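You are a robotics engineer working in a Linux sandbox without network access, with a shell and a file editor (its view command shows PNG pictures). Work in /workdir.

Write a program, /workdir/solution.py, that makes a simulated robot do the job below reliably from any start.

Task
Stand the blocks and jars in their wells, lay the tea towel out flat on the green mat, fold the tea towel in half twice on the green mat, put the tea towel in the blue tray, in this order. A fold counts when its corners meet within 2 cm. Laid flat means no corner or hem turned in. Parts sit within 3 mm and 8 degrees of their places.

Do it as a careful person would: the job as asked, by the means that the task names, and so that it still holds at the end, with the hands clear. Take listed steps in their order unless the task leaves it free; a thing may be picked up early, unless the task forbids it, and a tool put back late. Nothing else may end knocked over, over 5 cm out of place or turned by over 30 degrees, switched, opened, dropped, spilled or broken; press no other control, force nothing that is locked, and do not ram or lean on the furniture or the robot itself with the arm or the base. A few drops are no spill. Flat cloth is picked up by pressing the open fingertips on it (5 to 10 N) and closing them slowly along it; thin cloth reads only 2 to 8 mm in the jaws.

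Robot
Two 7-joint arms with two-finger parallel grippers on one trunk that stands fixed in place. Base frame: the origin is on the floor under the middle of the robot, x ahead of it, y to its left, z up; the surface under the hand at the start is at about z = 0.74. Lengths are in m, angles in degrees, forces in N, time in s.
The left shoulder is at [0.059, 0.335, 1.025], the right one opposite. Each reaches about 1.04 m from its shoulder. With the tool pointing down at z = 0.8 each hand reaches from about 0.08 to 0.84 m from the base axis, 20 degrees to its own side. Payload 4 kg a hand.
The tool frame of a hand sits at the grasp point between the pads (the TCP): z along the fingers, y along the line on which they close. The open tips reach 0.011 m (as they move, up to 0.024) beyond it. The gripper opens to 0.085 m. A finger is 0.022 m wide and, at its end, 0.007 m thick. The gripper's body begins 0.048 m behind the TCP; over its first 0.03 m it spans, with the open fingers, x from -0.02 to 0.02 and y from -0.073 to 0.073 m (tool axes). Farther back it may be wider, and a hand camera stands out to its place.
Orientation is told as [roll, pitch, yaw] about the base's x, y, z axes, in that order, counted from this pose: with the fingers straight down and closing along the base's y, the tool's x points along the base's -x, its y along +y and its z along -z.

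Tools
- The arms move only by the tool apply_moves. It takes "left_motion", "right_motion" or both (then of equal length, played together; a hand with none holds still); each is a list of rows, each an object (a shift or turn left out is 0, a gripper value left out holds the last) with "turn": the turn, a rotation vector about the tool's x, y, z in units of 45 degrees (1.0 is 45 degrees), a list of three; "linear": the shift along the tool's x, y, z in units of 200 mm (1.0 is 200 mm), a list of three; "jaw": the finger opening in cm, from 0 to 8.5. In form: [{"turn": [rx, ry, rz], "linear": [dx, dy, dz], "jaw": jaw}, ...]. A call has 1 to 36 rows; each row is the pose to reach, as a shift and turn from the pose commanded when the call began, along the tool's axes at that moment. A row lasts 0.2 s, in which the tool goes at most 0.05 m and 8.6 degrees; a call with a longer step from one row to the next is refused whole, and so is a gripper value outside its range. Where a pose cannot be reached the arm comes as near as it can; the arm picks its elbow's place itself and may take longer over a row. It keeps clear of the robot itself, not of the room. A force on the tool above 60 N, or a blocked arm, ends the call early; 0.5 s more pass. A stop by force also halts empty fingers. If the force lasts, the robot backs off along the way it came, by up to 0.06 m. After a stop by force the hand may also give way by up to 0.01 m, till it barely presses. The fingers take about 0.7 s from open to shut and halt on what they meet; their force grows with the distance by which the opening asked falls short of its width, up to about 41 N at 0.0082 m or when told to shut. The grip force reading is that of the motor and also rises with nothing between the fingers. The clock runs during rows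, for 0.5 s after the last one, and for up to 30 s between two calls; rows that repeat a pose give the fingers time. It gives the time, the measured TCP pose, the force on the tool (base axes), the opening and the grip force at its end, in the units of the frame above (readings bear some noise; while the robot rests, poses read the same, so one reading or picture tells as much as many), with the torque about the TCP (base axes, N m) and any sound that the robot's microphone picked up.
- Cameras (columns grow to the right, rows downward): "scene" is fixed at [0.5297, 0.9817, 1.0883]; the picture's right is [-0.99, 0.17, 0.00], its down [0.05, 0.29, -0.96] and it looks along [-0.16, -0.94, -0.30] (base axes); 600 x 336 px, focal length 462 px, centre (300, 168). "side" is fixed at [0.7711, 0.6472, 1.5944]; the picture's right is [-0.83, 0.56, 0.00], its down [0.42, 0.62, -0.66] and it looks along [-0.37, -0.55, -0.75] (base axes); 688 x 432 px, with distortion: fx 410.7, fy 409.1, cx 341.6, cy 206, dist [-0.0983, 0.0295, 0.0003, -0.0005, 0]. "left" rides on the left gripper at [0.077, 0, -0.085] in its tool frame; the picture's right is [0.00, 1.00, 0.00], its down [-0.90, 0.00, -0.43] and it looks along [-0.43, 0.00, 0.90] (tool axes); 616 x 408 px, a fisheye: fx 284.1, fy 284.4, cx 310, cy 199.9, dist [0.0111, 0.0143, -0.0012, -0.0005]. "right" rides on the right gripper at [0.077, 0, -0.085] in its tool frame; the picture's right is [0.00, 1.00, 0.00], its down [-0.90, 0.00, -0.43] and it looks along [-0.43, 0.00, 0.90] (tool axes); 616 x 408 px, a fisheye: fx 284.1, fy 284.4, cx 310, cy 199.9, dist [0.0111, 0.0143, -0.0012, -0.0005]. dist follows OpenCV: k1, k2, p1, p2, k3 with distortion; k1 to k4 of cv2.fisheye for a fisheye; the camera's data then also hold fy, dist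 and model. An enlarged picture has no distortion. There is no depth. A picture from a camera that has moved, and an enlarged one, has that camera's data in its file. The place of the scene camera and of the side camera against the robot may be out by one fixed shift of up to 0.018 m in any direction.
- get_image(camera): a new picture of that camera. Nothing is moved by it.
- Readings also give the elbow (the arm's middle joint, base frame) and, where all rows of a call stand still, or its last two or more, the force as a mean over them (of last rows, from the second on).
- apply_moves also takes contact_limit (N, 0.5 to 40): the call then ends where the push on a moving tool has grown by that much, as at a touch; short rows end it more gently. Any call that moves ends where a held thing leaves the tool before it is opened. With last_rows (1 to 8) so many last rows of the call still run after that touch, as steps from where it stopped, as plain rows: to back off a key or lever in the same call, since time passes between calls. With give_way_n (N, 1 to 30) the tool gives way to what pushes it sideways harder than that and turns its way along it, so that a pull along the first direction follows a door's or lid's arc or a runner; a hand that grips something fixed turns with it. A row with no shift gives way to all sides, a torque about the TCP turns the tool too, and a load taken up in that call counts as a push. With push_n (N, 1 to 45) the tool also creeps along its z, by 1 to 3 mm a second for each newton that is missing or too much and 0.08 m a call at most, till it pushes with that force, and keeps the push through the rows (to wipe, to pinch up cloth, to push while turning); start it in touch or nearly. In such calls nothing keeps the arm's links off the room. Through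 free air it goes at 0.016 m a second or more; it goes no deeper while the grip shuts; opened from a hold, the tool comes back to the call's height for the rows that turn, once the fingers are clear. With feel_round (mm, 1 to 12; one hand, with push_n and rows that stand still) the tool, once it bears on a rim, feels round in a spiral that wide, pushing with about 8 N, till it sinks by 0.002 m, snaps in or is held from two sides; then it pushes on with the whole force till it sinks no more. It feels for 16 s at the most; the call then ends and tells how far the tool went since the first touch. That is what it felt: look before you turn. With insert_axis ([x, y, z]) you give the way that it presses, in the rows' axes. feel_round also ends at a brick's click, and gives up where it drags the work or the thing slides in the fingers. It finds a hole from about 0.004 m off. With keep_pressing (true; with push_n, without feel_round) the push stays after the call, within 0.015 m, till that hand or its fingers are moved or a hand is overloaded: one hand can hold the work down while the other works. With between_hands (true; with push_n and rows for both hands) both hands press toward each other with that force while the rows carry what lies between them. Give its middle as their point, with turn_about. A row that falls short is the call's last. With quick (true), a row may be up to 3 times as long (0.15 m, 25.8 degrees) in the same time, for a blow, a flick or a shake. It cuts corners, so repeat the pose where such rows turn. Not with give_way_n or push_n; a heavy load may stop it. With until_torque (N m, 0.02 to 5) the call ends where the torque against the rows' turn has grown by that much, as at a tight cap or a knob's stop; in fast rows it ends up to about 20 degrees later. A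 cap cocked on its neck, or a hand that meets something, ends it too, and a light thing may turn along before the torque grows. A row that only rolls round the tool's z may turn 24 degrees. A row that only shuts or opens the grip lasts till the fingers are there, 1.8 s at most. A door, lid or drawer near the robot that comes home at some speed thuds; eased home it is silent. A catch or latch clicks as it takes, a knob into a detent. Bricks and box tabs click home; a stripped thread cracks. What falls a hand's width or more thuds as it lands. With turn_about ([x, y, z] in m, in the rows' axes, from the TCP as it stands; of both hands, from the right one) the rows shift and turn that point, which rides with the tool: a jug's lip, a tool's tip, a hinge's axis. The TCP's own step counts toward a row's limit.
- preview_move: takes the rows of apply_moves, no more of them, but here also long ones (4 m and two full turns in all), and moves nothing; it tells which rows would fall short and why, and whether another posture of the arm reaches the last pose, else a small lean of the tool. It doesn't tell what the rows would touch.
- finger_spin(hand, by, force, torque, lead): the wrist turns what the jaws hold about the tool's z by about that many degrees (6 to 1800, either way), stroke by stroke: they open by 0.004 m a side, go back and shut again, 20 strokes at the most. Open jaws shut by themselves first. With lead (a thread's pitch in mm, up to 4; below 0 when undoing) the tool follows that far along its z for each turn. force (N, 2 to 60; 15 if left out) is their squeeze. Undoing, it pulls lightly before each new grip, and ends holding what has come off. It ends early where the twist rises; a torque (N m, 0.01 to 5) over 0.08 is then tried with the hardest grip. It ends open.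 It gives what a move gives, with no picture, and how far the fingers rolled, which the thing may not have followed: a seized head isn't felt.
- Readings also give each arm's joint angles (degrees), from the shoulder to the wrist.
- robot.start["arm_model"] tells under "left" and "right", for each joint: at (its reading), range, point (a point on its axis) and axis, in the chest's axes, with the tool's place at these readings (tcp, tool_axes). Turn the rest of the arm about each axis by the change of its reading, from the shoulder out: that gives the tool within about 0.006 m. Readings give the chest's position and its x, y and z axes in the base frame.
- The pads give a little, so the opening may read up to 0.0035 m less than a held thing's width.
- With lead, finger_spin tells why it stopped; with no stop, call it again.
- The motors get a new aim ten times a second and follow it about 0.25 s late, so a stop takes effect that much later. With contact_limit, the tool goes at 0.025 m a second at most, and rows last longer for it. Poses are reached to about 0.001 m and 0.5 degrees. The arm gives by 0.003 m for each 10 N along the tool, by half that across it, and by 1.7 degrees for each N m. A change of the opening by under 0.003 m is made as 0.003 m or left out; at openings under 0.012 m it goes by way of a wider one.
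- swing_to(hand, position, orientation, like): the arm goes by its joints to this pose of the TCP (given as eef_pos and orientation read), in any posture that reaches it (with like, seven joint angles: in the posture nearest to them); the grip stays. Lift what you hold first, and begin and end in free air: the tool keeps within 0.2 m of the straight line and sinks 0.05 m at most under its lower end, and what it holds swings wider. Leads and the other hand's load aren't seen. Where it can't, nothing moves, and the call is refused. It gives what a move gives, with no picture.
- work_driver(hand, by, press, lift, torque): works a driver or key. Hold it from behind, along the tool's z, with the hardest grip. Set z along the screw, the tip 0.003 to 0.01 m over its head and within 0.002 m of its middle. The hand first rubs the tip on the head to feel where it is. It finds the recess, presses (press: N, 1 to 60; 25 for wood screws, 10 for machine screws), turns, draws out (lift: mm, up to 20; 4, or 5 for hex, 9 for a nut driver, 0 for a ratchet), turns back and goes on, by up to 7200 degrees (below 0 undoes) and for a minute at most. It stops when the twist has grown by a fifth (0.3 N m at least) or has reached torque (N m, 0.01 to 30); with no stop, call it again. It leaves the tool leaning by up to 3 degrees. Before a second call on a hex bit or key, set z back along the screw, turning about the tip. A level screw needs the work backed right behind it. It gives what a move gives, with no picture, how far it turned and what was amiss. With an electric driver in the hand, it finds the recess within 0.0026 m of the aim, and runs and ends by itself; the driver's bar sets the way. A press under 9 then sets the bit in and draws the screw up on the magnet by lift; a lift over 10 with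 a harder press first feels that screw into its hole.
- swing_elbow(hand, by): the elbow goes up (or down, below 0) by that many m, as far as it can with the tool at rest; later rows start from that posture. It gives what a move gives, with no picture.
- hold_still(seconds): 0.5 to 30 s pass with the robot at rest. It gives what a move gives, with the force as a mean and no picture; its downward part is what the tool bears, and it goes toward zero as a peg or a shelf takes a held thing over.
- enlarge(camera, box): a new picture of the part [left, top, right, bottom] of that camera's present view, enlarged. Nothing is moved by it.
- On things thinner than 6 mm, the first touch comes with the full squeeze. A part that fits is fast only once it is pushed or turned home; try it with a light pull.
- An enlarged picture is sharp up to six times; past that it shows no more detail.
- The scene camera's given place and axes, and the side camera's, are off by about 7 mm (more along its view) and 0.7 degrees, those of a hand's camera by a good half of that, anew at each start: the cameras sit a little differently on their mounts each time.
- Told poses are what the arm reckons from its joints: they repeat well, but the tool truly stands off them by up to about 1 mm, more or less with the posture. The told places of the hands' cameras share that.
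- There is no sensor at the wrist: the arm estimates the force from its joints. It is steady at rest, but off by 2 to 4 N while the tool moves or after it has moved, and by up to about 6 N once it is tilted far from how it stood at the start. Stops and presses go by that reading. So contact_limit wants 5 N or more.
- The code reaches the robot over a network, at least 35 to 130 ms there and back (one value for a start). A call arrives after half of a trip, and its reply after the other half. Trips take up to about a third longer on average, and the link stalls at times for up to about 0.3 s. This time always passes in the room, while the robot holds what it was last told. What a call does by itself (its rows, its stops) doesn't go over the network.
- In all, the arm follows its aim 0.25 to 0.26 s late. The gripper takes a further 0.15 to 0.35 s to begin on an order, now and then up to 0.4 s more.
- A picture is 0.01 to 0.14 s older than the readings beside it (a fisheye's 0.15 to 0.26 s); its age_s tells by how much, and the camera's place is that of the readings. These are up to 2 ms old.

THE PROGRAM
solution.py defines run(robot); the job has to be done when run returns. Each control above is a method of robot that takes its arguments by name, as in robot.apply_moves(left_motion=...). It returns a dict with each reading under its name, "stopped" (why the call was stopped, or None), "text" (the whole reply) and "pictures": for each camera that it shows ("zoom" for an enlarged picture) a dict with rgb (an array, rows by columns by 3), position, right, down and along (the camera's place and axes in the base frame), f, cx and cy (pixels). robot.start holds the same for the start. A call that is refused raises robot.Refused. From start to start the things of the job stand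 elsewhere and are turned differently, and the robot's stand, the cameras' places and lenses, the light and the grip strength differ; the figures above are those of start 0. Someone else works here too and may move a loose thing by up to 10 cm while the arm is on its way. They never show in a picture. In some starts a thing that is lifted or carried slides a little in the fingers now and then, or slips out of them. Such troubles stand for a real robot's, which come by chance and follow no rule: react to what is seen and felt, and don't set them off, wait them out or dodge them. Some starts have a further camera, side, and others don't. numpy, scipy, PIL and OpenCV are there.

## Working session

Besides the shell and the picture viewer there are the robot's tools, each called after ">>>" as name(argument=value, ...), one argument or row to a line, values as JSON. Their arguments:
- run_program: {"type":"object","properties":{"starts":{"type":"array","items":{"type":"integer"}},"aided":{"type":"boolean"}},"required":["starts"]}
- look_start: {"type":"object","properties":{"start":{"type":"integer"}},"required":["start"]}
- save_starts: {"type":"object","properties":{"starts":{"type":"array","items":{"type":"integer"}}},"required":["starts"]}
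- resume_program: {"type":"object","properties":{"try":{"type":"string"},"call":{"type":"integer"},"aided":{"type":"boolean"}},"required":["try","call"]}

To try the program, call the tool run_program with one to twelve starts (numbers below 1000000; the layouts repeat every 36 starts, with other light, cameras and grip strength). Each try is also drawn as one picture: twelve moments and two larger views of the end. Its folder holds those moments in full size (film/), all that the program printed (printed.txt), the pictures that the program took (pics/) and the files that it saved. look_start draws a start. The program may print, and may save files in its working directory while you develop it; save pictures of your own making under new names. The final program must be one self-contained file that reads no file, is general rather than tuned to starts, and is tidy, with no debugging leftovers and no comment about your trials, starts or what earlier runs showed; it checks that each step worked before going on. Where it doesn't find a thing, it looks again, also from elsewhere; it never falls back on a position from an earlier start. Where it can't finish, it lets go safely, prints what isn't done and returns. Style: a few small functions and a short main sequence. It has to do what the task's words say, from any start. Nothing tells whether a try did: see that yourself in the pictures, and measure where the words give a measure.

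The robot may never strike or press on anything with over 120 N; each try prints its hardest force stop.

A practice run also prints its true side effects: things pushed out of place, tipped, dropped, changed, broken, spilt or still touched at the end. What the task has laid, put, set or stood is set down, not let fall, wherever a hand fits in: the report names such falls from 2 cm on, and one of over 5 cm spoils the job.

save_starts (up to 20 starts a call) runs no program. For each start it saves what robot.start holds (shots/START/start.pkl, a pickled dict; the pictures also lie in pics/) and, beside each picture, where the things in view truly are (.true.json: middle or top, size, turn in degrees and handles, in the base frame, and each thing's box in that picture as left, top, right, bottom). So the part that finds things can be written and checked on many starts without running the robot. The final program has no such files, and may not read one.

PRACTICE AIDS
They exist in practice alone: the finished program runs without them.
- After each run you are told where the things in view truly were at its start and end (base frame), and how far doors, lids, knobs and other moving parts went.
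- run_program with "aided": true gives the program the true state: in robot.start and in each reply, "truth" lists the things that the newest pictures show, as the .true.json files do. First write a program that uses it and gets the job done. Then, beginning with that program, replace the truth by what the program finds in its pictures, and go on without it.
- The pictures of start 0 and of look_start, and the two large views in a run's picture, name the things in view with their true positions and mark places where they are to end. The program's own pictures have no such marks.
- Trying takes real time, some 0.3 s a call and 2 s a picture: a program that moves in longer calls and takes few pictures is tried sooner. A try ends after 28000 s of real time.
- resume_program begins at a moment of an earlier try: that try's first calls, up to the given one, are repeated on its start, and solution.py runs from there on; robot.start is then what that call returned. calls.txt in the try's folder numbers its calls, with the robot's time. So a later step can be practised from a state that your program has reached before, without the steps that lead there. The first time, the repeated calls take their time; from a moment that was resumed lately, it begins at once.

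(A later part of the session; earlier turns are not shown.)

```bash
cd /workdir; cat src/towel.py
```

```text
# ---------------------------------------------------------------- seeing the towel

TOWEL_LONG, TOWEL_SHORT = 0.456, 0.316
STRIPE_INSET = 0.019
PRINT_PITCH, PRINT_MARGIN = np.array([0.0845, 0.088]), np.array([0.059, 0.07])


@dataclass
class Tip:
    """A point of the towel's outline. At a true corner `hem` runs along the striped hem and `side` down the other."""
    place: np.ndarray
    hem: np.ndarray
    side: np.ndarray
    likeness: float

    @property
    def is_corner(self):
        return self.likeness > 0.75


@dataclass
class Hem:
    """A long hem of the spread towel: its left and right ends, and by how much cloth is missing at its worst spot."""
    ends: tuple
    fault: float

    @property
    def middle(self):
        return (self.ends[0].place + self.ends[1].place) / 2

    @property
    def length(self):
        return np.linalg.norm(self.ends[0].place - self.ends[1].place)

    @property
    def outward(self):
        return -unit(self.ends[0].side + self.ends[1].side)


class Towel:
    """The towel as seen from above."""

    def __init__(self, view, mat):
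        self.top = top = TopView(view, mat.place(0.08), (0.64, 0.80))
        rgb = cv2.GaussianBlur(top.rgb, (0, 0), 0.8)
        red, blue = tints(rgb)
        local = mat.local(top.xy)
        on_table = (local[..., 0] > -MAT_SIZE[0] / 2 - 0.02) & (local[..., 1] < MAT_SIZE[1] / 2 + 0.005)
        self.orange = (red > 0.75) & (blue < -0.1) & on_table
        pale = (red > 0.22) & (blue > 0) & (rgb[..., 1] > 10) & on_table
        tray = opened((blue > 0.27) & (red < 0.2) & (rgb[..., 2] > 40) & on_table & (local[..., 1] < -0.1), 7)
        self.tray_edge = local[tray, 1].max(initial=-1.0)
        self.mask = ndimage.binary_fill_holes(largest(opened(~opened(~(pale | self.orange), 5), 5)))
        self.area = self.mask.sum() * 1e-6
        if self.area < 0.008:
            raise Trouble("the towel is not in view")
        self.orange &= self.mask
        self.dark = self.mask & (rgb[..., 1] < 0.5 * np.median(rgb[self.mask, 1]))
        self.rim = top.place(outline(self.mask))
        self.middle = top.xy[self.mask].mean(0)
        self.is_cut_off = ndimage.binary_dilation(self.mask, iterations=6)[top.rgb.sum(2) == 0].any()
        self.motifs = self.find_motifs()
        self.tips = list(self.find_tips(22, 125))
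        self.tips += [tip for tip in self.find_tips(50, 120)
                      if all(np.linalg.norm(tip.place - other.place) > 0.035 for other in self.tips)]
        self.corners = [tip for tip in self.tips if tip.is_corner]

    def find_tips(self, arm, widest):
        """The points at which the outline, taken `arm` millimetres to either side, makes an angle under `widest`."""
        run = np.concatenate([[0], np.cumsum(np.linalg.norm(np.diff(self.rim, axis=0), axis=1))])
        rim = np.column_stack([np.interp(np.arange(0, run[-1], 0.001), run, self.rim[:, k]) for k in (0, 1)])
        rim = ndimage.gaussian_filter1d(rim, 1.0, axis=0, mode="wrap")
        on, back = (np.roll(rim, -steps, axis=0) - rim for steps in (arm, -arm))
        angle = np.degrees(np.arctan2(on[:, 1] * back[:, 0] - on[:, 0] * back[:, 1], (on * back).sum(1))) % 360
        for i in np.flatnonzero((angle == ndimage.minimum_filter1d(angle, 35, mode="wrap")) & (angle < widest)):
            sides = [unit(rim[(i + (arm + 8) * way) % len(rim)] - rim[(i + (arm - 16) * way) % len(rim)]) for way in (1, -1)]
            options = [Tip(rim[i], hem, side, self.corner_likeness(rim[i], hem, side))
                       for hem, side in (sides, sides[::-1])]
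            yield max(options, key=lambda tip: tip.likeness)

    def corner_likeness(self, place, hem, side):
        """Near 1 for a right angle with the stripe along `hem`; more if the print is in its place, less if too near."""
        def orange(along, inward):
            return self.top.read(self.orange, place + along[:, None, None] * hem + inward[:, None] * side)
        along = np.linspace(0.005, 0.035, 11)
        stripe = orange(along, STRIPE_INSET + np.linspace(-0.004, 0.004, 9)).max(1).mean()
        stray = orange(along, np.array([0.006, 0.033])).mean()
        pumpkin = orange(np.linspace(0.05, 0.075, 6), np.linspace(0.06, 0.085, 6)).mean()
        too_near = orange(np.linspace(0.004, 0.026, 6), np.linspace(0.055, 0.085, 6)).mean()
        return stripe - stray - 2 * max(abs(hem @ side) - 0.25, 0) + 0.3 * min(pumpkin, 0.5) - min(3 * too_near, 0.5)

    def find_motifs(self):
        """The middles of the printed pumpkins and bats."""
        labels, _ = ndimage.label(ndimage.binary_fill_holes(self.orange | self.dark))
        spots = [self.top.xy[box][labels[box] == i + 1] for i, box in enumerate(ndimage.find_objects(labels))]
        return np.array([spot.mean(0) for spot in spots if len(spot) > 120 and np.ptp(spot, axis=0).max() < 0.05
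                         and np.linalg.eigvalsh(np.cov(spot.T))[0] > 0.0026 ** 2]).reshape(-1, 2)

    def frame(self):
        """The middle of the smallest rectangle round the towel and the direction of its side nearest to y."""
        middle, _, angle = cv2.minAreaRect(np.float32(self.rim * 1000))
        return np.array(middle) / 1000, direction(wrap(angle, 90) + 90)

    def edge(self, start, way):
        """Where the cloth ends, going from a point on it."""
        line = start + np.arange(0, 0.5, 0.0005)[:, None] * way
        return line[np.argmax(self.top.read(self.mask, line) < 0.5)]

    def long_hems(self):
        """Pairs of tips that look like the two ends of a striped hem, the most convincing first."""
        found = []
        for corner in self.corners:
            for tip in self.tips:
                chord = tip.place - corner.place
                if not 0.33 < np.linalg.norm(chord) < TOWEL_LONG + 0.035 or unit(chord) @ corner.hem < 0.88:
                    continue
                inward = left_of(unit(chord)) * np.sign(left_of(chord) @ corner.side)
                band = np.linspace(corner.place, tip.place, 40)[:, None] + np.linspace(-0.02, 0.05, 36)[:, None] * inward
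                stripe = self.top.read(self.orange, band).max(1).mean()
                if not (tip.is_corner and tip.hem @ unit(chord) < -0.8 and tip.side @ inward > 0):
                    tip = Tip(tip.place, -unit(chord), inward, 0.0)
                found.append((stripe + 0.5 * tip.is_corner + 3 * min(np.linalg.norm(chord), 0.45), corner, tip))
        return [pair for _, *pair in sorted(found, key=lambda entry: -entry[0])]

    def ear(self, held, outward):
        """The corner at the other end of the long hem from a held one, on the towel laid double along its diagonal."""
        tips = [tip for tip in self.tips if 0.3 < np.linalg.norm(held - tip.place) < 0.48
                and (tip.place - held) @ outward > 0.12]
        if not tips:
            raise Trouble("the towel's next corner does not show")
        tip = max(tips, key=lambda tip: tip.likeness + 2 * tip.hem @ unit(held - tip.place))
        hem = unit(held - tip.place)
        return tip if tip.likeness > 0.5 and tip.hem @ hem > 0.8 else Tip(
            tip.place, hem, left_of(hem) * np.sign(left_of(hem) @ -outward), 0.0)

    def spread_hems(self):
        """The near and the far hem, judged by where the print says they should be; none unless all the print shows."""
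        if len(self.motifs) != 15:
            return []
        lengthwise = self.frame()[1]
        columns = self.motifs[np.argsort(self.motifs @ lengthwise)].reshape(5, 3, 2)
        seen = np.concatenate([column[np.argsort(-column @ left_of(lengthwise))] for column in columns])
        own = np.array(list(product(range(-2, 3), range(-1, 2)))) * PRINT_PITCH
        steps = [np.linalg.norm(np.diff(seen.reshape(5, 3, 2), axis=k), axis=2) - PRINT_PITCH[k] for k in (0, 1)]
        in_order = max(np.abs(step).max() for step in steps) < 0.02
        return [self.hem_by_print(own, seen, row) for row in (-1, 1)] if in_order else []

    def hem_by_print(self, own, seen, row):
        def edge_point(spot):
            """Where a spot of the towel's edge should lie, going by the motifs near it, and the towel's axes there."""
            weights = np.exp(-np.linalg.norm(own - spot, axis=1, keepdims=True) / 0.06)
            fit = np.linalg.lstsq(weights * np.insert(own - spot, 2, 1, axis=1), weights * seen)[0]
            nearest = np.argmin(np.linalg.norm(own - spot, axis=1))
            axes = np.array([unit(fit[0]), unit(fit[1])])
            return seen[nearest] + (spot - own[nearest]) @ axes, axes

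        def missing(point):
            return np.linalg.norm(self.rim - point, axis=1).min() * (self.top.read(self.mask, point[None])[0] < 0.5)

        half = np.array([TOWEL_LONG, row * TOWEL_SHORT]) / 2
        spots = [half * (share, 1) for share in np.linspace(-1, 1, 11)] + [half * (end, share) for end in (1, -1) for share in (0, 0.5)]
        ends = []
        for end in (1, -1):
            corner, axes = edge_point(half * (end, 1))
            inward = -end * axes[0], -row * axes[1]
            ends.append(Tip(self.rim[np.argmin(np.linalg.norm(self.rim - corner + 0.02 * sum(inward), axis=1))], *inward, 1.0))
        return Hem(tuple(ends), max(missing(edge_point(spot)[0]) for spot in spots))


# ---------------------------------------------------------------- handling the towel

TOUCH_Z = 0.762
PINCH = 0.05


@dataclass
class Pinch:
    """Fingers set down `width` apart about `middle`; while they close along `way` the hand shifts by `shift`."""
    middle: np.ndarray
    way: np.ndarray
    yaw: float = -180.0
    shift: float = 0.0
    width: float = PINCH
    hem: np.ndarray = None


def corner_pinch(tip):
    width = VAR['width']
    return Pinch(tip.place + (width / 2 + 0.006) * tip.hem + 0.011 * tip.side, tip.hem, shift=width / 2, width=width, hem=tip.hem)


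def tip_pinch(place, inward):
    return Pinch(place + (PINCH / 2 + 0.006) * inward, inward, hem=inward)


class TowelWork:
    def __init__(self, arms, eyes, mat):
        self.arms, self.eyes, self.mat = arms, eyes, mat
        self.bed = mat
        self.square = {}

    def look(self, hand, ahead=0.0, left=0.0):
        view = self.eyes[hand].look(at(self.mat.place(ahead, left), TABLE_Z), self.mat.turn - 180, 0.40, 38, 11)
        towel = Towel(view, self.mat)
        dbg_towel(self, towel)
        return towel

    def survey(self):
        """Looks at the towel, and keeps the place where it is to lie clear of the tray."""
        park(self.arms, "right")
        towel = self.look("left")
        if towel.is_cut_off:
            towel = self.look("left", *np.clip(self.mat.local(towel.middle), -0.15, 0.2))
        shift = np.clip(towel.tray_edge + 0.015 + TOWEL_LONG / 2, self.mat.local(self.bed.middle)[1], 0.042)
        self.bed = Mat(self.mat.place(0, shift), self.mat.turn)
        return towel

    def touch_down(self, pinches):
        """Sets the fingertips on the cloth."""
        poses = {}
        for hand, pinch in pinches.items():
            yaw = easy_yaw(hand, pinch.middle, heading(pinch.way) + 90, near=pinch.yaw)
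            if pinch.hem is not None:
                self.square[hand] = yaw - wrap(heading(pinch.hem) - heading(-SIDE[hand] * self.mat.left))
            pose = Pose(at(pinch.middle, TOUCH_Z + 0.004 * (pinch.width < 0.04)), yaw, jaw=pinch.width)
            pose = reachable(hand, pose, left_of(pinch.way))
            poses[hand] = pose.moved(-0.02 * at(pose.axes[:2, 2], 0) + 0.0001 * np.linalg.norm(pose.lean) * UP)
        for hand in sorted(poses, key=lambda hand: hand != "left"):
            self.arms.travel(hand, reachable(hand, poses[hand].moved(0.06 * UP)))
        self.arms.go({hand: pose.moved(0.01 * UP) for hand, pose in poses.items()})
        self.arms.move(poses, step=0.005)

    def work_fingers(self, pinches, shares, push):
        """Closes or spreads the fingertips along the cloth; a share is the opening as a part of the pinch's width."""
        paths = {}
        for hand, pinch in pinches.items():
            here = self.arms.pose(hand)
            paths[hand] = [here.moved(at(pinch.way, 0) * pinch.shift * (shares[0] - share), jaw=pinch.width * share)
                           for share in shares]
        self.arms.play(paths, push_n=push)

    def pinch(self, pinches):
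        self.touch_down(pinches)
        self.work_fingers(pinches, (1, 1, 0.66, 0.33, 0, 0), 7)
        if max(self.arms.width(hand) for hand in pinches) > 0.01:
            self.arms.rest()
        self.check_hold(pinches)

    def check_hold(self, hands):
        for hand in hands:
            if self.arms.width(hand) < 0.0009:
                raise Trouble(f"the {hand} hand has no cloth")

    def rise(self, height, hands=HANDS):
        self.arms.go({hand: reachable(hand, self.arms.pose(hand).moved(height * UP)) for hand in hands}, step=0.035)

    def release(self, hands=HANDS):
        self.arms.set_jaws({hand: 0.035 for hand in hands})
        self.rise(0.06, hands)

    def carry(self, middles, line, span=None, step=0.03):
        """Takes both hands through the middle points, on `line` (from right to left); `span` also squares them up."""
        poses = {hand: self.arms.pose(hand) for hand in HANDS}
        between = poses["left"].pos - poses["right"].pos
        half = at(line, 0) * (span or np.linalg.norm(between)) / 2
        yaws = self.square if span else {hand: pose.yaw + wrap(heading(line) - heading(between))
                                         for hand, pose in poses.items()}
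        self.arms.go({hand: [reachable(hand, Pose(middle + SIDE[hand] * half, yaws[hand])) for middle in middles]
                      for hand in HANDS}, step=step)
        self.check_hold(HANDS)

    def stretch(self, line, most):
        """Moves the hands apart till the cloth between them is just taut."""
        def apart(by):
            return {hand: self.arms.pose(hand).moved(at(line, 0) * SIDE[hand] * by / 2) for hand in HANDS}

        self.arms.move(apart(most), step=0.004, contact_limit=5)
        log('taut', float(np.linalg.norm(self.arms.pose('left').pos-self.arms.pose('right').pos)), self.arms.force('left'), self.arms.force('right'))
        self.arms.move(apart(-0.01))

    def drape(self, end, way, line, hang, travel, span=None, land=0.0):
        """Lets what hangs from both hands trail onto the table, the hands going along `way` to `end`."""
        start, top = end - way * travel, TABLE_Z + hang + 0.025
        here = (self.arms.pose("left").pos + self.arms.pose("right").pos) / 2
        self.carry(np.linspace(at((here[:2] + 2 * start) / 3, top + 0.03), at(start, top), 3), line, span)
        if span:
            self.stretch(line, 0.12)
        else:
            self.arms.rest()
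        slope = np.linspace(at(start + way * 0.03, top - 0.03), at(end - way * 0.03, TOUCH_Z + 0.028), 6)
        if land:
            self.carry([*slope, at(end + way * 0.012, TOUCH_Z + 0.028)], line, step=0.02)
            self.arms.go({hand: self.arms.pose(hand).moved(at(-0.012 * way - SIDE[hand] * land * line, -0.021)) for hand in HANDS}, step=0.008)
        else:
            self.carry([*slope, at(end, TOUCH_Z + 0.009)], line, step=0.02)

    def hand_for(self, tip):
        """The hand that can hold a tip with its hem running toward the other hand."""
        return "left" if tip.hem @ self.mat.left < 0 else "right"

    def trail(self, hand, hang):
        """Hangs the towel from one hand, at most `hang` long, and trails it onto the mat toward that hand's side."""
        ahead = np.clip(0.47 - self.mat.middle[0], -0.07, 0.05)

        def stations(*places):
            return {hand: [reachable(hand, Pose(at(self.bed.place(ahead, SIDE[hand] * left), TABLE_Z + hang + rise), self.square[hand]))
                           for left, rise in places]}

        self.rise(0.1, [hand])
        self.arms.go(stations((-0.12, -0.2), (-0.12, -0.08), (-0.12, 0.04)), step=0.035)
        self.arms.rest(1.0)
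        self.arms.go(stations((-0.07, -0.01), (0.06, -0.11), (0.20, -0.21)), step=0.022)
        self.check_hold([hand])

    def take_tail(self, hand):
        """Takes the end of the towel that trails from the other hand."""
        towel = self.look(hand, self.mat.local(self.arms.pose(OTHER[hand]).pos[:2])[0], SIDE[hand] * 0.08)
        tail = towel.rim[np.argmax(SIDE[hand] * towel.rim @ self.mat.left)]
        if SIDE[hand] * self.bed.local(tail)[1] < -0.08:
            raise Trouble("the towel does not hang out")
        tips = [tip for tip in towel.corners if np.linalg.norm(tip.place - tail) < 0.03]
        if tips and -SIDE[hand] * tips[0].hem @ self.mat.left > 0.3:
            self.pinch({hand: corner_pinch(tips[0])})
        else:
            nearby = towel.mask & (np.linalg.norm(towel.top.xy - tail, axis=2) < 0.06)
            self.pinch({hand: tip_pinch(tail, unit(towel.top.xy[nearby].mean(0) - tail))})
        self.rise(0.12, [hand])

    def stir(self, towel):
        """Lifts a heap that shows no corner by an outlying point and lets it trail down again."""
        tip = max(towel.tips, key=lambda tip: np.linalg.norm(tip.place - towel.middle) + 0.05 * tip.likeness)
        hand = "left" if self.bed.local(tip.place)[1] > 0 else "right"
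        park(self.arms, OTHER[hand])
        self.pinch({hand: tip_pinch(tip.place, unit(tip.hem + tip.side))})
        self.trail(hand, 0.46)
        end = self.arms.pose(hand).pos[:2] - SIDE[hand] * 0.04 * self.mat.left + 0.1 * self.mat.ahead
        self.arms.go({hand: reachable(hand, Pose(at(end, TOUCH_Z + 0.012), self.square[hand]))}, step=0.02)
        self.release([hand])

    def pull_out(self, towel):
        """Gets from a corner to the spread towel: by way of the diagonal to a long hem, and by that onto the mat."""
        def body_side(tip):
            return np.sign(left_of(tip.hem) @ tip.side) * SIDE[self.hand_for(tip)]

        tip = max(towel.corners, key=lambda tip: tip.likeness + 0.1 * body_side(tip))
        hand, way = self.hand_for(tip), self.mat.ahead * body_side(tip)
        park(self.arms, OTHER[hand])
        self.pinch({hand: corner_pinch(tip)})
        self.trail(hand, 0.51)
        self.take_tail(OTHER[hand])
        near_end = max(-0.16, 0.34 - self.mat.middle[0])
        end = self.bed.place(near_end + 0.36 if body_side(tip) > 0 else -0.14)
        self.drape(end, way, self.mat.left, 0.25, 0.36, 0.36)
        self.release([OTHER[hand]])
        held = self.arms.pose(hand).pos[:2]
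        ear = self.look(OTHER[hand], self.mat.local(end - 0.16 * way)[0], -SIDE[hand] * 0.05).ear(held, -way)
        self.pinch({OTHER[hand]: corner_pinch(ear)})
        self.lay_out(-way)

    def lay_out(self, way):
        """Lays the towel on the mat by the long hem that the hands hold, that hem leading along `way`."""
        self.rise(0.08)
        away = way @ self.mat.ahead > 0
        end = self.bed.middle + way * (TOWEL_SHORT / 2 + (0.02 if away else -0.008))
        room = self.mat.local(end)[0] + 0.2 if away else 0.86 - end[0]
        if room < 0.37:
            end, room = end + way * (0.37 - room), 0.37
        self.drape(end, way, self.mat.left, 0.285, min(room, 0.44), 0.29, VAR['land'])
        here = {hand: replace(self.arms.pose(hand), jaw=None) for hand in HANDS}
        outward = {hand: at(SIDE[hand] * self.mat.left, 0) for hand in HANDS}
        self.arms.play({hand: [here[hand]] * 2 + [replace(here[hand], jaw=VAR['width'] * share) for share in (0.5, 1, 1)]
                        + [here[hand].moved(outward[hand] * shift) for shift in np.arange(0.006, 0.034 + VAR['land'], 0.006)]
                        for hand in HANDS}, push_n=4)
        self.rise(0.06)

    def lay_by_hem(self, ends):
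        ends = dict(zip(HANDS, sorted(ends, key=lambda tip: -tip.place @ self.mat.left)))
        between = ends["left"].place - ends["right"].place
        self.pinch({hand: corner_pinch(tip) for hand, tip in ends.items()})
        self.lay_out(self.mat.ahead * np.sign(left_of(between) @ (ends["left"].side + ends["right"].side)))

    def slide(self, hem, least):
        """Presses on both ends of a hem and draws it taut and outward, to its place on the mat or else by `least`.

        What is tucked under at the towel's other end rolls out as it follows."""
        way = self.mat.ahead * np.sign(hem.outward @ self.mat.ahead)
        goal = self.bed.middle + way * max(TOWEL_SHORT / 2, (hem.middle - self.bed.middle) @ way + least)
        self.touch_down({hand: Pinch(tip.place + 0.034 * tip.hem + 0.014 * tip.side, tip.hem, width=0.04)
                         for hand, tip in zip(HANDS, hem.ends)})
        shifts = {hand: goal + SIDE[hand] * self.mat.left * (TOWEL_LONG / 2 + 0.004) - tip.place for hand, tip in zip(HANDS, hem.ends)}
        rows = min(2 + int(max(map(np.linalg.norm, shifts.values())) / 0.006), 30)
        self.arms.play({hand: [self.arms.pose(hand).moved(at(shift * share, 0)) for share in (0, 0, *np.linspace(0, 1, rows))]
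                        for hand, shift in shifts.items()}, push_n=5)
        self.rise(0.06)

    def is_on_bed(self, hem):
        return hem.length > TOWEL_LONG - 0.009 and all(
            (np.abs(self.mat.local(tip.place)) < MAT_SIZE / 2 - 0.003).all() and abs(self.bed.local(tip.place)[1]) < TOWEL_LONG / 2 + 0.012
            for tip in hem.ends)

    def flatten_step(self, towel, history):
        """Does what the towel needs next to lie flat on the mat, and names that; None if it lies so."""
        hems = sorted(towel.spread_hems(), key=lambda hem: hem.fault)
        if hems and hems[1].fault < 0.007:
            if all(map(self.is_on_bed, hems)):
                return None
            if history[-4:] != ["slide"] * 4:
                self.slide(min(hems, key=lambda hem: (hem.middle - self.bed.middle) @ hem.outward + hem.length), 0.0)
                return "slide"
        elif hems and hems[0].fault < 0.013 and hems[1].fault < 0.03 and history[-2:] != ["slide"] * 2:
            room = 0.2 - (hems[0].middle - self.mat.middle) @ hems[0].outward
            self.slide(hems[0], min(0.02 + 2 * hems[1].fault, room + 0.04 * (hems[0].outward[0] > 0)))
            return "slide"
        ends = [hem.ends for hem in hems if hem.fault < 0.02] or [pair for pair in towel.long_hems() if pair[1].is_corner]
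        if ends and towel.area > 0.06 and history[-6:].count("lay") < 3:
            self.lay_by_hem(ends[0])
            return "lay"
        self.pull_out(towel) if towel.corners else self.stir(towel)
        return "pull"

    def flatten(self):
        history = []
        while len(history) < VAR['steps']:
            towel = self.survey()
            try:
                history.append(self.flatten_step(towel, history))
            except Trouble as trouble:
                print(f"Trying again: {trouble}.")
                log('TROUBLE', trouble)
                history.append("mishap")
                self.put_down()
            log('==', history[-1])
            if history[-1] is None:
                return towel
        raise Trouble("the towel does not lie flat")

    def put_down(self):
        """After a mishap, lowers onto the mat whatever cloth the hands still hold, and lets go."""
        holding = [hand for hand in HANDS if 0.0009 < self.arms.width(hand) < 0.015]
        high = [hand for hand in holding if self.arms.pose(hand).pos[2] > TOUCH_Z + 0.03]
        for hand in HANDS:
            if hand not in holding:
                self.arms.set_jaws({hand: 0.035})
                park(self.arms, hand)
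        if high:
            over = {hand: reachable(hand, Pose(at(self.bed.place(-0.03, SIDE[hand] * 0.14), self.arms.pose(hand).pos[2]), self.arms.yaw[hand])) for hand in high}
            down = {hand: reachable(hand, Pose(at(self.bed.place(0.08, SIDE[hand] * 0.14), TOUCH_Z + 0.015), self.arms.yaw[hand])) for hand in high}
            self.arms.move({hand: [over[hand], down[hand]] for hand in high}, step=0.025)
        if holding:
            self.release(holding)

    def fold_across(self, towel):
        """Pinches both long hems at their middles, lifts the towel so that it hangs double and lays it down."""
        middle, lengthwise = towel.frame()
        motifs = towel.motifs
        column = motifs[np.argsort(np.abs((motifs - middle) @ lengthwise))[:3]]
        near, centre, far = column[np.argsort(column @ self.mat.ahead)]
        pinches = {}
        for hand, motif in (("left", far), ("right", near)):
            outward = unit(motif - centre)
            pinches[hand] = Pinch(towel.edge(motif, outward) - 0.015 * outward, left_of(unit(far - near)))
        log('fold1 aims',pinches['left'].middle,pinches['right'].middle)
        self.pinch(pinches)
        self.rise(0.25)
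        way = self.mat.left * (1 if self.mat.middle[1] < 0.1 else -1)
        halfway = self.bed.place(-0.005, np.clip(0.05 - self.bed.middle[1], -0.01, 0.04))
        self.drape(halfway + 0.15 * way, way, self.mat.ahead, 0.215, 0.30)
        self.release()

    def fold_again(self, towel):
        middle, line = towel.frame()
        across = left_of(line)
        pinches = {}
        for hand, outward, yaw in (("left", line, -90), ("right", -line, -270)):
            spot = towel.edge(middle, outward) - 0.018 * outward
            pinches[hand] = Pinch((towel.edge(spot, across) + towel.edge(spot, -across)) / 2, across, yaw, width=0.055)
        log('fold2 aims',pinches['left'].middle,pinches['right'].middle,towel.motifs)
        self.pinch(pinches)
        self.rise(0.17)
        end = self.mat.place(-0.11, np.clip(-self.mat.middle[1], -0.05, 0.05))
        self.drape(end, -self.mat.ahead, self.mat.left, 0.145, 0.23)
        self.release()

    def find_tray(self):
        park(self.arms, "right")
        spot = self.mat.place(-0.05, -0.33)
        for _ in range(4):
            top = TopView(self.eyes["left"].look(at(spot, 0.77), -90, 0.36, 38, 25), spot, (0.7, 0.7), 0.77)
            red, blue = tints(cv2.GaussianBlur(top.rgb, (0, 0), 1.0))
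            patch = largest(opened((blue > 0.27) & (red < 0.25) & (top.rgb[..., 2] > 50), 5))
            if patch.sum() < 3000:
                spot = spot - 0.12 * self.mat.left
                continue
            middle, size, angle = cv2.minAreaRect(np.float32(top.place(outline(patch)) * 1000))
            spot = np.array(middle) / 1000
            log('TRAY',spot,size,angle)
            if min(size) > 195 and max(size) > 260:
                return spot, direction(wrap(angle + 90 * (size[1] > size[0]) - 90, 180) + 90)
        raise Trouble("the blue tray was not found")

    def into_tray(self):
        tray, line = self.find_tray()
        towel = self.survey()
        middle, along = towel.frame()
        inward = -left_of(along)
        pinches = {}
        for hand, outward, yaw in (("left", along, -90), ("right", -along, -270)):
            spot = towel.edge(towel.edge(middle, outward) - 0.02 * outward, -inward)
            pinches[hand] = Pinch(spot + VAR['inset'] * inward, inward, yaw, width=0.05)
        self.pinch(pinches)
        dbg_truth(self,'tray pinch')
        self.rise(0.17)
        way = left_of(line)
        self.drape(tray + 0.055 * way, way, line, 0.15, 0.20)
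        dbg_truth(self,'tray laid')
        self.work_fingers(pinches, (0, 0.33, 0.66, 1), 4)
        self.rise(0.08)
        park(self.arms, "right")
        self.eyes["left"].look(at(tray, TABLE_Z), -90, 0.33, 30, 25)
        dbg_truth(self,'end')
```

```bash
cd /workdir; cat src/core.py src/vision.py
```

```text
"""Seat the printing blocks and ink jars, then flatten the tea towel, fold it twice and put it in the tray."""
from dataclasses import dataclass, field, replace
from itertools import product

import cv2
import numpy as np
from scipy import ndimage
from scipy.optimize import least_squares
from scipy.spatial.transform import Rotation

HANDS = ("left", "right")
SIDE = {"left": 1, "right": -1}
OTHER = {"left": "right", "right": "left"}
SHOULDER = {"left": np.array([0.06, 0.33, 1.025]), "right": np.array([0.06, -0.33, 1.025])}
UPPER_ARM, FOREARM, HAND_LENGTH = 0.4208, 0.3143, 0.3095
FINGERS_DOWN = np.diag([-1.0, 1.0, -1.0])
UP = np.array([0.0, 0.0, 1.0])
TABLE_Z = 0.74
FREE_Z = 0.90
WIDE = 0.085


class Trouble(Exception):
    """A step did not work out."""


# ---------------------------------------------------------------- geometry

def unit(v):
    return np.asarray(v, float) / max(np.linalg.norm(v), 1e-12)


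def heading(v):
    return float(np.degrees(np.arctan2(v[1], v[0])))


def direction(degrees):
    return np.array([np.cos(np.radians(degrees)), np.sin(np.radians(degrees))])


def left_of(v):
    return np.array([-v[1], v[0]])


def at(xy, z):
    return np.array([xy[0], xy[1], z])


def wrap(angle, period=360.0):
    return (angle + period / 2) % period - period / 2


def turn(rotation_vector):
    return Rotation.from_rotvec(rotation_vector).as_matrix()


def about_z(degrees):
    return turn(UP * np.radians(degrees))


def leaning(lean):
    """The turn that swings the downward direction toward `lean` (x, y), by its length in degrees."""
    return turn(np.radians([lean[1], -lean[0], 0.0]))


def lean_of(downward):
    return unit(downward[:2]) * np.degrees(np.arccos(np.clip(-unit(downward)[2], -1, 1)))


# ---------------------------------------------------------------- the arms

@dataclass
class Pose:
    """A tool pose. The yaw is not wrapped, so a move between two poses winds the wrist the intended way."""
    pos: np.ndarray
    yaw: float
    lean: np.ndarray = field(default_factory=lambda: np.zeros(2))
    jaw: float = None

    @property
    def axes(self):
        return leaning(self.lean) @ about_z(self.yaw) @ FINGERS_DOWN

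    def moved(self, shift, **changes):
        return replace(self, pos=self.pos + shift, **changes)

    def toward(self, other, share):
        return Pose(self.pos + (other.pos - self.pos) * share, self.yaw + (other.yaw - self.yaw) * share,
                    self.lean + (other.lean - self.lean) * share, other.jaw)


def pose_from(pos, axes, near_yaw):
    lean = lean_of(axes[:, 2])
    yaw = heading((leaning(lean).T @ axes @ FINGERS_DOWN)[:, 0])
    return Pose(np.array(pos, float), near_yaw + wrap(yaw - near_yaw), lean)


def easy_yaw(hand, pos, yaw, period=180.0, near=None):
    """Of the yaws equal to `yaw` modulo `period`, one well inside the wrist's range (the nearest to `near`)."""
    middle = heading(np.asarray(pos)[:2] - SHOULDER[hand][:2]) - 180
    options = middle + wrap(yaw - middle, period) + period * np.arange(-6, 7)
    options = options[np.abs(options - middle) <= max(150, period / 2)]
    return float(options[np.argmin(np.abs(options - (middle if near is None else near)))])


def posture(hand, pose):
    """The wrist's distance from the shoulder and rough joint angles for a pose, with the elbow up."""
    to_wrist = pose.pos - HAND_LENGTH * pose.axes[:, 2] - SHOULDER[hand]
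    span, azimuth = np.linalg.norm(to_wrist), heading(to_wrist)
    shoulder_angle, wrist_angle = (np.degrees(np.arccos(np.clip((a * a + span * span - b * b) / (2 * a * span), -1, 1)))
                                   for a, b in ((UPPER_ARM, FOREARM), (FOREARM, UPPER_ARM)))
    upper_arm = np.degrees(np.arccos(to_wrist[2] / span)) - shoulder_angle
    elbow = shoulder_angle + wrist_angle
    forearm = at(direction(azimuth) * np.sin(np.radians(upper_arm + elbow)), np.cos(np.radians(upper_arm + elbow)))
    wrist = np.degrees(np.arccos(np.clip(forearm @ pose.axes[:, 2], -1, 1)))
    return span, [-SIDE[hand] * azimuth, upper_arm, 0.0, elbow, 0.0, wrist, SIDE[hand] * (azimuth - 180 - pose.yaw)]


def arm_margin(hand, pose):
    """How far, roughly in degrees, the joints stay from their awkward ends; below 0 the pose is out of easy reach."""
    span, joints = posture(hand, pose)
    return min((0.712 - span) * 400, (span - 0.262) * 400, joints[1] - 6, 112 - joints[5])


def reachable(hand, pose, way=None):
    """The pose, with the fingers leaning as far as its reach needs: along `way`, or else in line with the shoulder."""
    way = unit((pose.pos - SHOULDER[hand])[:2] if way is None else way)
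    options = (replace(pose, lean=pose.lean + way * extra) for extra in sorted(range(-50, 62), key=abs))
    return max(options, key=lambda option: min(arm_margin(hand, option), 0))


def tip_reach(opening):
    """How far the fingertips reach beyond the tool's point."""
    return 0.025 - 0.014 * (opening / WIDE) ** 2.6


def hand_boxes(pose, opening):
    """The corners of boxes round the two pads, the two fingers, the gripper's body and its camera."""
    tip, half = tip_reach(opening), opening / 2
    spans = [((-0.0115, 0.0115), (side * half, side * (half + 0.008)), (tip - 0.04, tip)) for side in (1, -1)]
    spans += [((-0.013, 0.013), (side * half, side * (half + 0.022)), (tip - 0.07, tip - 0.022)) for side in (1, -1)]
    spans += [((-0.035, 0.035), (-0.06, 0.06), (-0.16, -0.05)), ((0.05, 0.105), (-0.03, 0.03), (-0.13, -0.07))]
    return np.array([list(product(*span)) for span in spans]) @ pose.axes.T + pose.pos


class Arms:
    """The robot with its latest readings, driven by poses in the base frame."""

    def __init__(self, robot):
        self.robot = robot
        self.reading = robot.start
        self.yaw = {hand: 0.0 for hand in HANDS}

    def pose(self, hand):
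        axes = Rotation.from_euler("xyz", self.reading[hand + "_orientation"], degrees=True).as_matrix()
        return pose_from(self.reading[hand + "_eef_pos"], axes @ FINGERS_DOWN, self.yaw[hand])

    def width(self, hand):
        return self.reading[hand + "_width"]

    def force(self, hand):
        return np.array(self.reading[hand + "_ft_force"])

    def rest(self, seconds=0.5):
        self.reading = self.robot.hold_still(seconds=seconds)

    def play(self, paths, **options):
        """Runs one call of rows through the given poses; tells why it was stopped, if it was."""
        motions = {}
        for hand, path in paths.items():
            start = self.pose(hand)
            motions[hand + "_motion"] = [self.row(start, pose) for pose in path]
        self.reading = self.robot.apply_moves(**motions, **options)
        for hand, path in paths.items():
            self.yaw[hand] = min(path, key=lambda pose: np.linalg.norm(pose.axes - self.pose(hand).axes)).yaw
        return self.reading["stopped"]

    @staticmethod
    def row(start, pose):
        row = {"linear": (start.axes.T @ (pose.pos - start.pos) / 0.2).tolist(),
               "turn": (Rotation.from_matrix(start.axes.T @ pose.axes).as_rotvec() / (np.pi / 4)).tolist()}
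        if pose.jaw is not None:
            row["jaw"] = float(np.clip(pose.jaw, 0, WIDE) * 100)
        return row

    def move(self, goals, step=0.045, **options):
        """Takes each hand through its poses in step with the other; tells why it was stopped, if it was."""
        legs = {hand: [self.pose(hand)] + (goal if isinstance(goal, list) else [goal]) for hand, goal in goals.items()}
        paths = {hand: [] for hand in legs}
        for i in range(1, max(map(len, legs.values()))):
            ends = {hand: (leg[min(i, len(leg)) - 1], leg[min(i, len(leg) - 1)]) for hand, leg in legs.items()}
            count = max(self.rows_between(a, b, step) for a, b in ends.values())
            for hand, (a, b) in ends.items():
                paths[hand] += [a.toward(b, (k + 1) / count) for k in range(count)]
        total = len(next(iter(paths.values())))
        size = int(np.ceil(total / np.ceil(total / 36)))
        for first in range(0, total, size):
            part = {hand: path[first:first + size] for hand, path in paths.items()}
            stopped = self.play(part, **options)
            if stopped:
                return stopped
            if any(self.rows_between(self.pose(hand), path[-1], 0.012, 4.0) > 1 for hand, path in part.items()):
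                return "fell short"
        return None

    @staticmethod
    def rows_between(a, b, step, degrees=8.2):
        angle = np.hypot(b.yaw - a.yaw, np.linalg.norm(b.lean - a.lean))
        stretch = 1 + 0.3 * np.sin(np.radians(max(np.linalg.norm(a.lean), np.linalg.norm(b.lean)) / 2))
        return max(1, int(np.ceil(np.linalg.norm(b.pos - a.pos) / step)), int(np.ceil(angle * stretch / degrees)))

    def go(self, goals, **options):
        """A move that has to arrive."""
        stopped = self.move(goals, **options)
        if stopped == "fell short":
            last = {hand: goal[-1] if isinstance(goal, list) else goal for hand, goal in goals.items()}
            stopped = self.move(last, **options)
        if stopped:
            raise Trouble(f"the arm did not arrive ({stopped})")

    def swing(self, hand, pose):
        """Takes a hand through free air to a pose, joint by joint, and leaves its elbow up."""
        angles = Rotation.from_matrix(pose.axes @ FINGERS_DOWN).as_euler("xyz", degrees=True)
        try:
            self.reading = self.robot.swing_to(hand=hand, position=pose.pos.tolist(), orientation=angles.tolist(),
                                               like=[float(angle) for angle in posture(hand, pose)[1]])
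        except self.robot.Refused:
            return self.go({hand: pose})
        self.yaw[hand] = pose.yaw
        if self.reading["stopped"]:
            raise Trouble(f"the arm did not arrive ({self.reading['stopped']})")

    def travel(self, hand, pose):
        """Takes a hand up, across in free air and down to a pose."""
        here = self.pose(hand)
        if here.pos[2] < FREE_Z - 0.01:
            self.go({hand: reachable(hand, replace(here, pos=at(here.pos, FREE_Z)))})
        self.swing(hand, reachable(hand, replace(pose, pos=at(pose.pos, max(pose.pos[2], FREE_Z)))))
        if pose.pos[2] < FREE_Z or (pose.jaw is not None and abs(pose.jaw - self.width(hand)) > 0.003):
            self.go({hand: pose})

    def set_jaws(self, widths):
        self.play({hand: [replace(self.pose(hand), jaw=width)] * 2 for hand, width in widths.items()})


# ---------------------------------------------------------------- pictures

MAT_SIZE = np.array([0.37, 0.54])
MAT_COLOUR = np.array([95.0, 140.0, 116.0])
EDGE_FLOOR = 0.035


def sample(image, pixels):
    """The image's values at pixel positions (any shape, the last axis being column and row); 0 outside."""
    flat = np.asarray(pixels, np.float32).reshape(-1, 2)
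    padded = np.concatenate([flat, np.zeros((1024 - len(flat) % 1024, 2), np.float32)]).reshape(-1, 1024, 2)
    values = cv2.remap(image, padded, None, cv2.INTER_LINEAR)
    return values.reshape((-1,) + image.shape[2:])[:len(flat)].reshape(np.shape(pixels)[:-1] + image.shape[2:])


def softened(errors, scale):
    """Errors for a least-squares fit in which those far over `scale` count for little."""
    return np.sign(errors) * scale * np.sqrt(np.log1p((errors / scale) ** 2))


def tints(rgb):
    """Red and blue against green, on a log scale and counted from the mat's colour."""
    level = np.log((rgb + 2.0) / (MAT_COLOUR + 2.0))
    return level[..., 0] - level[..., 1], level[..., 2] - level[..., 1]


def largest(mask):
    labels, count = ndimage.label(mask)
    return labels == 1 + np.argmax(np.bincount(labels.ravel())[1:]) if count else mask


def opened(mask, size):
    disc = cv2.getStructuringElement(cv2.MORPH_ELLIPSE, (size, size))
    return cv2.morphologyEx(mask.astype(np.uint8), cv2.MORPH_OPEN, disc) > 0


def outline(mask):
    contours, _ = cv2.findContours(mask.astype(np.uint8), cv2.RETR_EXTERNAL, cv2.CHAIN_APPROX_NONE)
    return max(contours, key=len)[:, 0].astype(float)


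def doubled(vectors):
    """Vectors with twice their angle and the square of their length, so that opposite ones agree."""
    x, y = np.moveaxis(vectors, -1, 0)
    return np.stack([x * x - y * y, 2 * x * y], -1)


class View:
    """An enlarged picture and its camera, corrected for how that truly sits on the hand."""

    def __init__(self, picture, mount=np.zeros(6), gain=np.ones(3), fingers=()):
        self.picture = picture
        self.rgb = picture["rgb"].astype(np.float32) * np.float32(gain)
        self.focus, self.middle = picture["f"], np.array([picture["cx"], picture["cy"]]) - 0.5
        self.remount(mount)
        self.clear = np.pad(np.ones(np.array(self.rgb.shape[:2]) - 8, np.float32), 4)
        for corners in fingers:
            self.hide(corners)
        level = np.log(cv2.GaussianBlur(self.rgb, (0, 0), 1.0) + 8.0)
        self.slopes = np.dstack(np.gradient(level, axis=(1, 0)))
        self.fields = {}

    def hide(self, points):
        """Marks what lies behind the points' hull as not to be seen."""
        cv2.fillConvexPoly(self.clear, cv2.convexHull(np.int32(self.project(points).clip(-5000, 5000))), 0.0)

    def edges(self, blur):
        """The picture's edges as doubled normals, all of about the same strength, spread over some pixels."""
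        if blur not in self.fields:
            slopes = np.stack([self.slopes[..., :3], self.slopes[..., 3:]], -1)
            power = (slopes ** 2).sum((2, 3))
            field = doubled(slopes).sum(2) / (EDGE_FLOOR ** 2 + 0.5 * (power + cv2.dilate(power, np.ones((3, 3)))))[..., None]
            self.fields[blur] = cv2.GaussianBlur(field, (0, 0), blur) * np.hypot(1, blur / 1.5)
        return self.fields[blur]

    def rings(self, radius):
        """For each pixel, how much of a circle of that radius round it is an edge."""
        span = np.arange(-int(radius) - 3, int(radius) + 4)
        edges = self.edges(round(max(radius / 4, 3)) / 2)
        offsets = np.dstack(np.meshgrid(span, span))
        distance = np.linalg.norm(offsets, axis=2, keepdims=True) + 1e-6
        ring = np.exp(-(distance - radius) ** 2)
        kernel = np.float32(doubled(offsets / distance) * ring / ring.sum())
        return sum(cv2.filter2D(edges[..., k], -1, kernel[..., k]) for k in (0, 1))

    def pixels_at(self, points):
        """Pixels to the metre at the points' distance."""
        return self.focus / np.maximum((points - self.origin) @ self.axes[:, 2], 0.02)

    def remount(self, mount):
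        told = np.column_stack([self.picture[key] for key in ("right", "down", "along")])
        self.axes, self.origin = told @ turn(mount[:3]), self.picture["position"] + told @ mount[3:]

    def project(self, points):
        local = (points - self.origin) @ self.axes
        return local[..., :2] / np.maximum(local[..., 2:], 1e-3) * self.focus + self.middle

    def on_level(self, pixels, z):
        """Where the rays through the pixels meet the level z."""
        rays = np.insert((pixels - self.middle) / self.focus, 2, 1.0, axis=-1) @ self.axes.T
        return self.origin + rays * (z - self.origin[2]) / np.minimum(rays[..., 2:], -1e-3)


def green_patch(view):
    """The mat's pixels in a picture that is not yet colour-balanced."""
    red, green, blue = np.moveaxis(cv2.GaussianBlur(view.rgb, (0, 0), 1.5), -1, 0)
    return largest(opened((green > 1.15 * red) & (green > 1.04 * blue) & (green > 35), 5))


def mat_border(view):
    """Pixel positions, to a fraction, where the mat borders on the bare table."""
    smooth = cv2.GaussianBlur(view.rgb, (0, 0), 1.0)
    redness = smooth[..., 0] - 0.96 * smooth[..., 1]
    slope = np.dstack(np.gradient(redness)[::-1])
    points = outline(largest(opened(redness < 0, 5) & (tints(smooth)[1] < 0.2)))[::3]
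    for _ in range(2):
        rise = sample(slope, points)
        points = points - np.clip(rise * (sample(redness, points) / (1 + (rise ** 2).sum(1)))[:, None], -1, 1)
    beyond = sample(smooth, points + 4 * rise / (1e-3 + np.linalg.norm(rise, axis=1, keepdims=True)))
    red, blue = tints(beyond)
    return points[(np.abs(red - 0.56) < 0.12) & (blue < 0) & (beyond[:, 1] > 80)]


def fit_mount(views, mat, doubt):
    """The camera's offset on its hand, and the mat's place within `doubt`, that make all views agree on the mat."""
    borders = [mat_border(view) for view in views]
    guess = np.array([0.0] * 6 + [*mat.middle, mat.turn])
    leeway = np.array([0.008] * 3 + [0.005] * 3 + [doubt, doubt, 200 * doubt])

    def gaps(values):
        for view, border in zip(views, borders):
            view.remount(values[:6])
            local = (view.on_level(border, TABLE_Z) - at(values[6:8], 0)) @ about_z(values[8])
            yield (np.abs(local[:, :2]) - MAT_SIZE / 2).max(1)

    def misfit(values, scale):
        return np.concatenate([softened(gap, scale) / 0.004 for gap in gaps(values)] + [(values - guess) / leeway])

    values = guess
    for scale in (0.01, 0.002, 0.001):
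        values = least_squares(misfit, values, args=(scale,), x_scale=leeway).x
    log('CAL', np.degrees(values[:3]), values[3:], np.median(np.abs(np.concatenate(list(gaps(values))))))
    return values[:6], Mat(values[6:8], values[8])


class TopView:
    """A picture laid out on a level: one pixel to the millimetre, columns along x and rows along y."""

    def __init__(self, view, middle, size, z=TABLE_Z + 0.002):
        self.corner = np.asarray(middle)[:2] - np.asarray(size) / 2
        columns, rows = (np.arange(int(side * 1000)) for side in size)
        self.xy = self.place(np.dstack(np.meshgrid(columns, rows)))
        self.rgb = sample(view.rgb, view.project(np.insert(self.xy, 2, z, axis=2)))

    def place(self, pixels):
        return self.corner + np.asarray(pixels) / 1000

    def read(self, image, xy):
        return sample(image.astype(np.float32), (np.asarray(xy) - self.corner) * 1000)


@dataclass
class Mat:
    middle: np.ndarray
    turn: float = 0.0

    @property
    def ahead(self):
        return direction(self.turn)

    @property
    def left(self):
        return direction(self.turn + 90)

    def place(self, ahead=0.0, left=0.0):
        return self.middle + ahead * self.ahead + left * self.left

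    def local(self, xy):
        return (xy - self.middle) @ np.column_stack([self.ahead, self.left])


class Eye:
    """The camera on a hand."""

    def __init__(self, arms, hand):
        self.arms, self.hand, self.mount, self.gain = arms, hand, np.zeros(6), np.ones(3)
        self.lens, tool = arms.robot.start["pictures"][hand], arms.pose(hand)
        self.place = tool.axes.T @ (self.lens["position"] - tool.pos)
        self.axes = tool.axes.T @ np.column_stack([self.lens[key] for key in ("right", "down", "along")])

    def picture(self, target, half_angle):
        """An enlarged view round a point, from where the hand is."""
        tool = self.arms.pose(self.hand)
        ray = self.axes.T @ (tool.axes.T @ (target - tool.pos) - self.place)
        pixel = [self.lens["cx"], self.lens["cy"]] + self.lens["f"] * np.arccos(unit(ray)[2]) * unit(ray[:2])
        size, reach = np.array(self.lens["rgb"].shape[1::-1]), self.lens["f"] * np.radians(half_angle)
        box = [*np.clip(pixel - reach, 0, size - 40), *np.clip(pixel + reach, 40, size)]
        picture = self.arms.robot.enlarge(camera=self.hand, box=[int(side) for side in box])["pictures"]["zoom"]
        return View(picture, self.mount, self.gain, hand_boxes(tool, self.arms.width(self.hand))[:4])

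    def look(self, target, yaw, distance, half_angle, slant=12.0):
        """Brings the camera to that distance from a point, `slant` degrees off the vertical, and takes a view."""
        lens = target + distance * at(-direction(yaw) * np.sin(np.radians(slant)), np.cos(np.radians(slant)))
        pose = Pose(lens, easy_yaw(self.hand, lens, yaw, 360), jaw=WIDE)
        self.arms.travel(self.hand, reachable(self.hand, pose.moved(-pose.axes @ self.place)))
        return self.picture(target, half_angle)

    def find_mat(self, spots):
        """Looks at one spot after another till the whole mat shows, and balances the colours on it."""
        spots = [np.array(spot) for spot in spots]
        for _ in range(6):
            view = self.look(at(spots.pop(0), TABLE_Z), -180, 0.42, 42)
            patch = green_patch(view)
            if patch.sum() > 2000:
                rim = view.on_level(outline(patch), TABLE_Z)[:, :2]
                middle, size, angle = cv2.minAreaRect(np.float32(rim * 1000))
                if np.abs(np.sort(size) / 1000 - MAT_SIZE).max() < 0.04:
                    self.gain = MAT_COLOUR / np.median(view.rgb[patch], axis=0)
                    return Mat(np.array(middle) / 1000, wrap(angle, 90))
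                spots.insert(0, np.array(middle) / 1000)
            if not spots:
                break
        raise Trouble("the green mat was not found")

    def calibrate(self, mat, doubt, stations):
        """Learns how the camera truly sits from views of the mat; returns the mat as they show it."""
        views = [self.look(at(mat.place(ahead, left), TABLE_Z), yaw, distance, 38, 18)
                 for ahead, left, yaw, distance in stations]
        self.mount, mat = fit_mount(views, mat, doubt)
        return mat


PARKED = {"left": Pose(np.array([0.45, 0.55, 0.97]), -180.0), "right": Pose(np.array([0.45, -0.40, 0.97]), -180.0)}
STATIONS = {"left": ((0, 0, -180, 0.40), (0, -0.08, -270, 0.36), (0.13, 0.22, -270, 0.25), (0.13, 0.22, -180, 0.25),
                     (0.13, 0.22, -90, 0.25), (0, 0.08, -90, 0.36), (0.05, 0.1, 0, 0.38)),
            "right": ((0, -0.04, -180, 0.38), (0, -0.1, -90, 0.34))}


def park(arms, hand):
    if np.linalg.norm(arms.pose(hand).pos - PARKED[hand].pos) > 0.02:
        arms.travel(hand, PARKED[hand])


def set_up_eyes(arms):
    """Both hand cameras, calibrated on the mat, and the mat."""
    eyes = {hand: Eye(arms, hand) for hand in HANDS}
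    park(arms, "right")
    mat = eyes["left"].calibrate(eyes["left"].find_mat([(0.5, 0.1), (0.45, 0.4), (0.45, -0.15)]), 0.02, STATIONS["left"])
    park(arms, "left")
    eyes["right"].find_mat([mat.middle, mat.place(0, -0.1)])
    eyes["right"].calibrate(mat, 0.00002, STATIONS["right"])
    park(arms, "right")
    return eyes, mat
```

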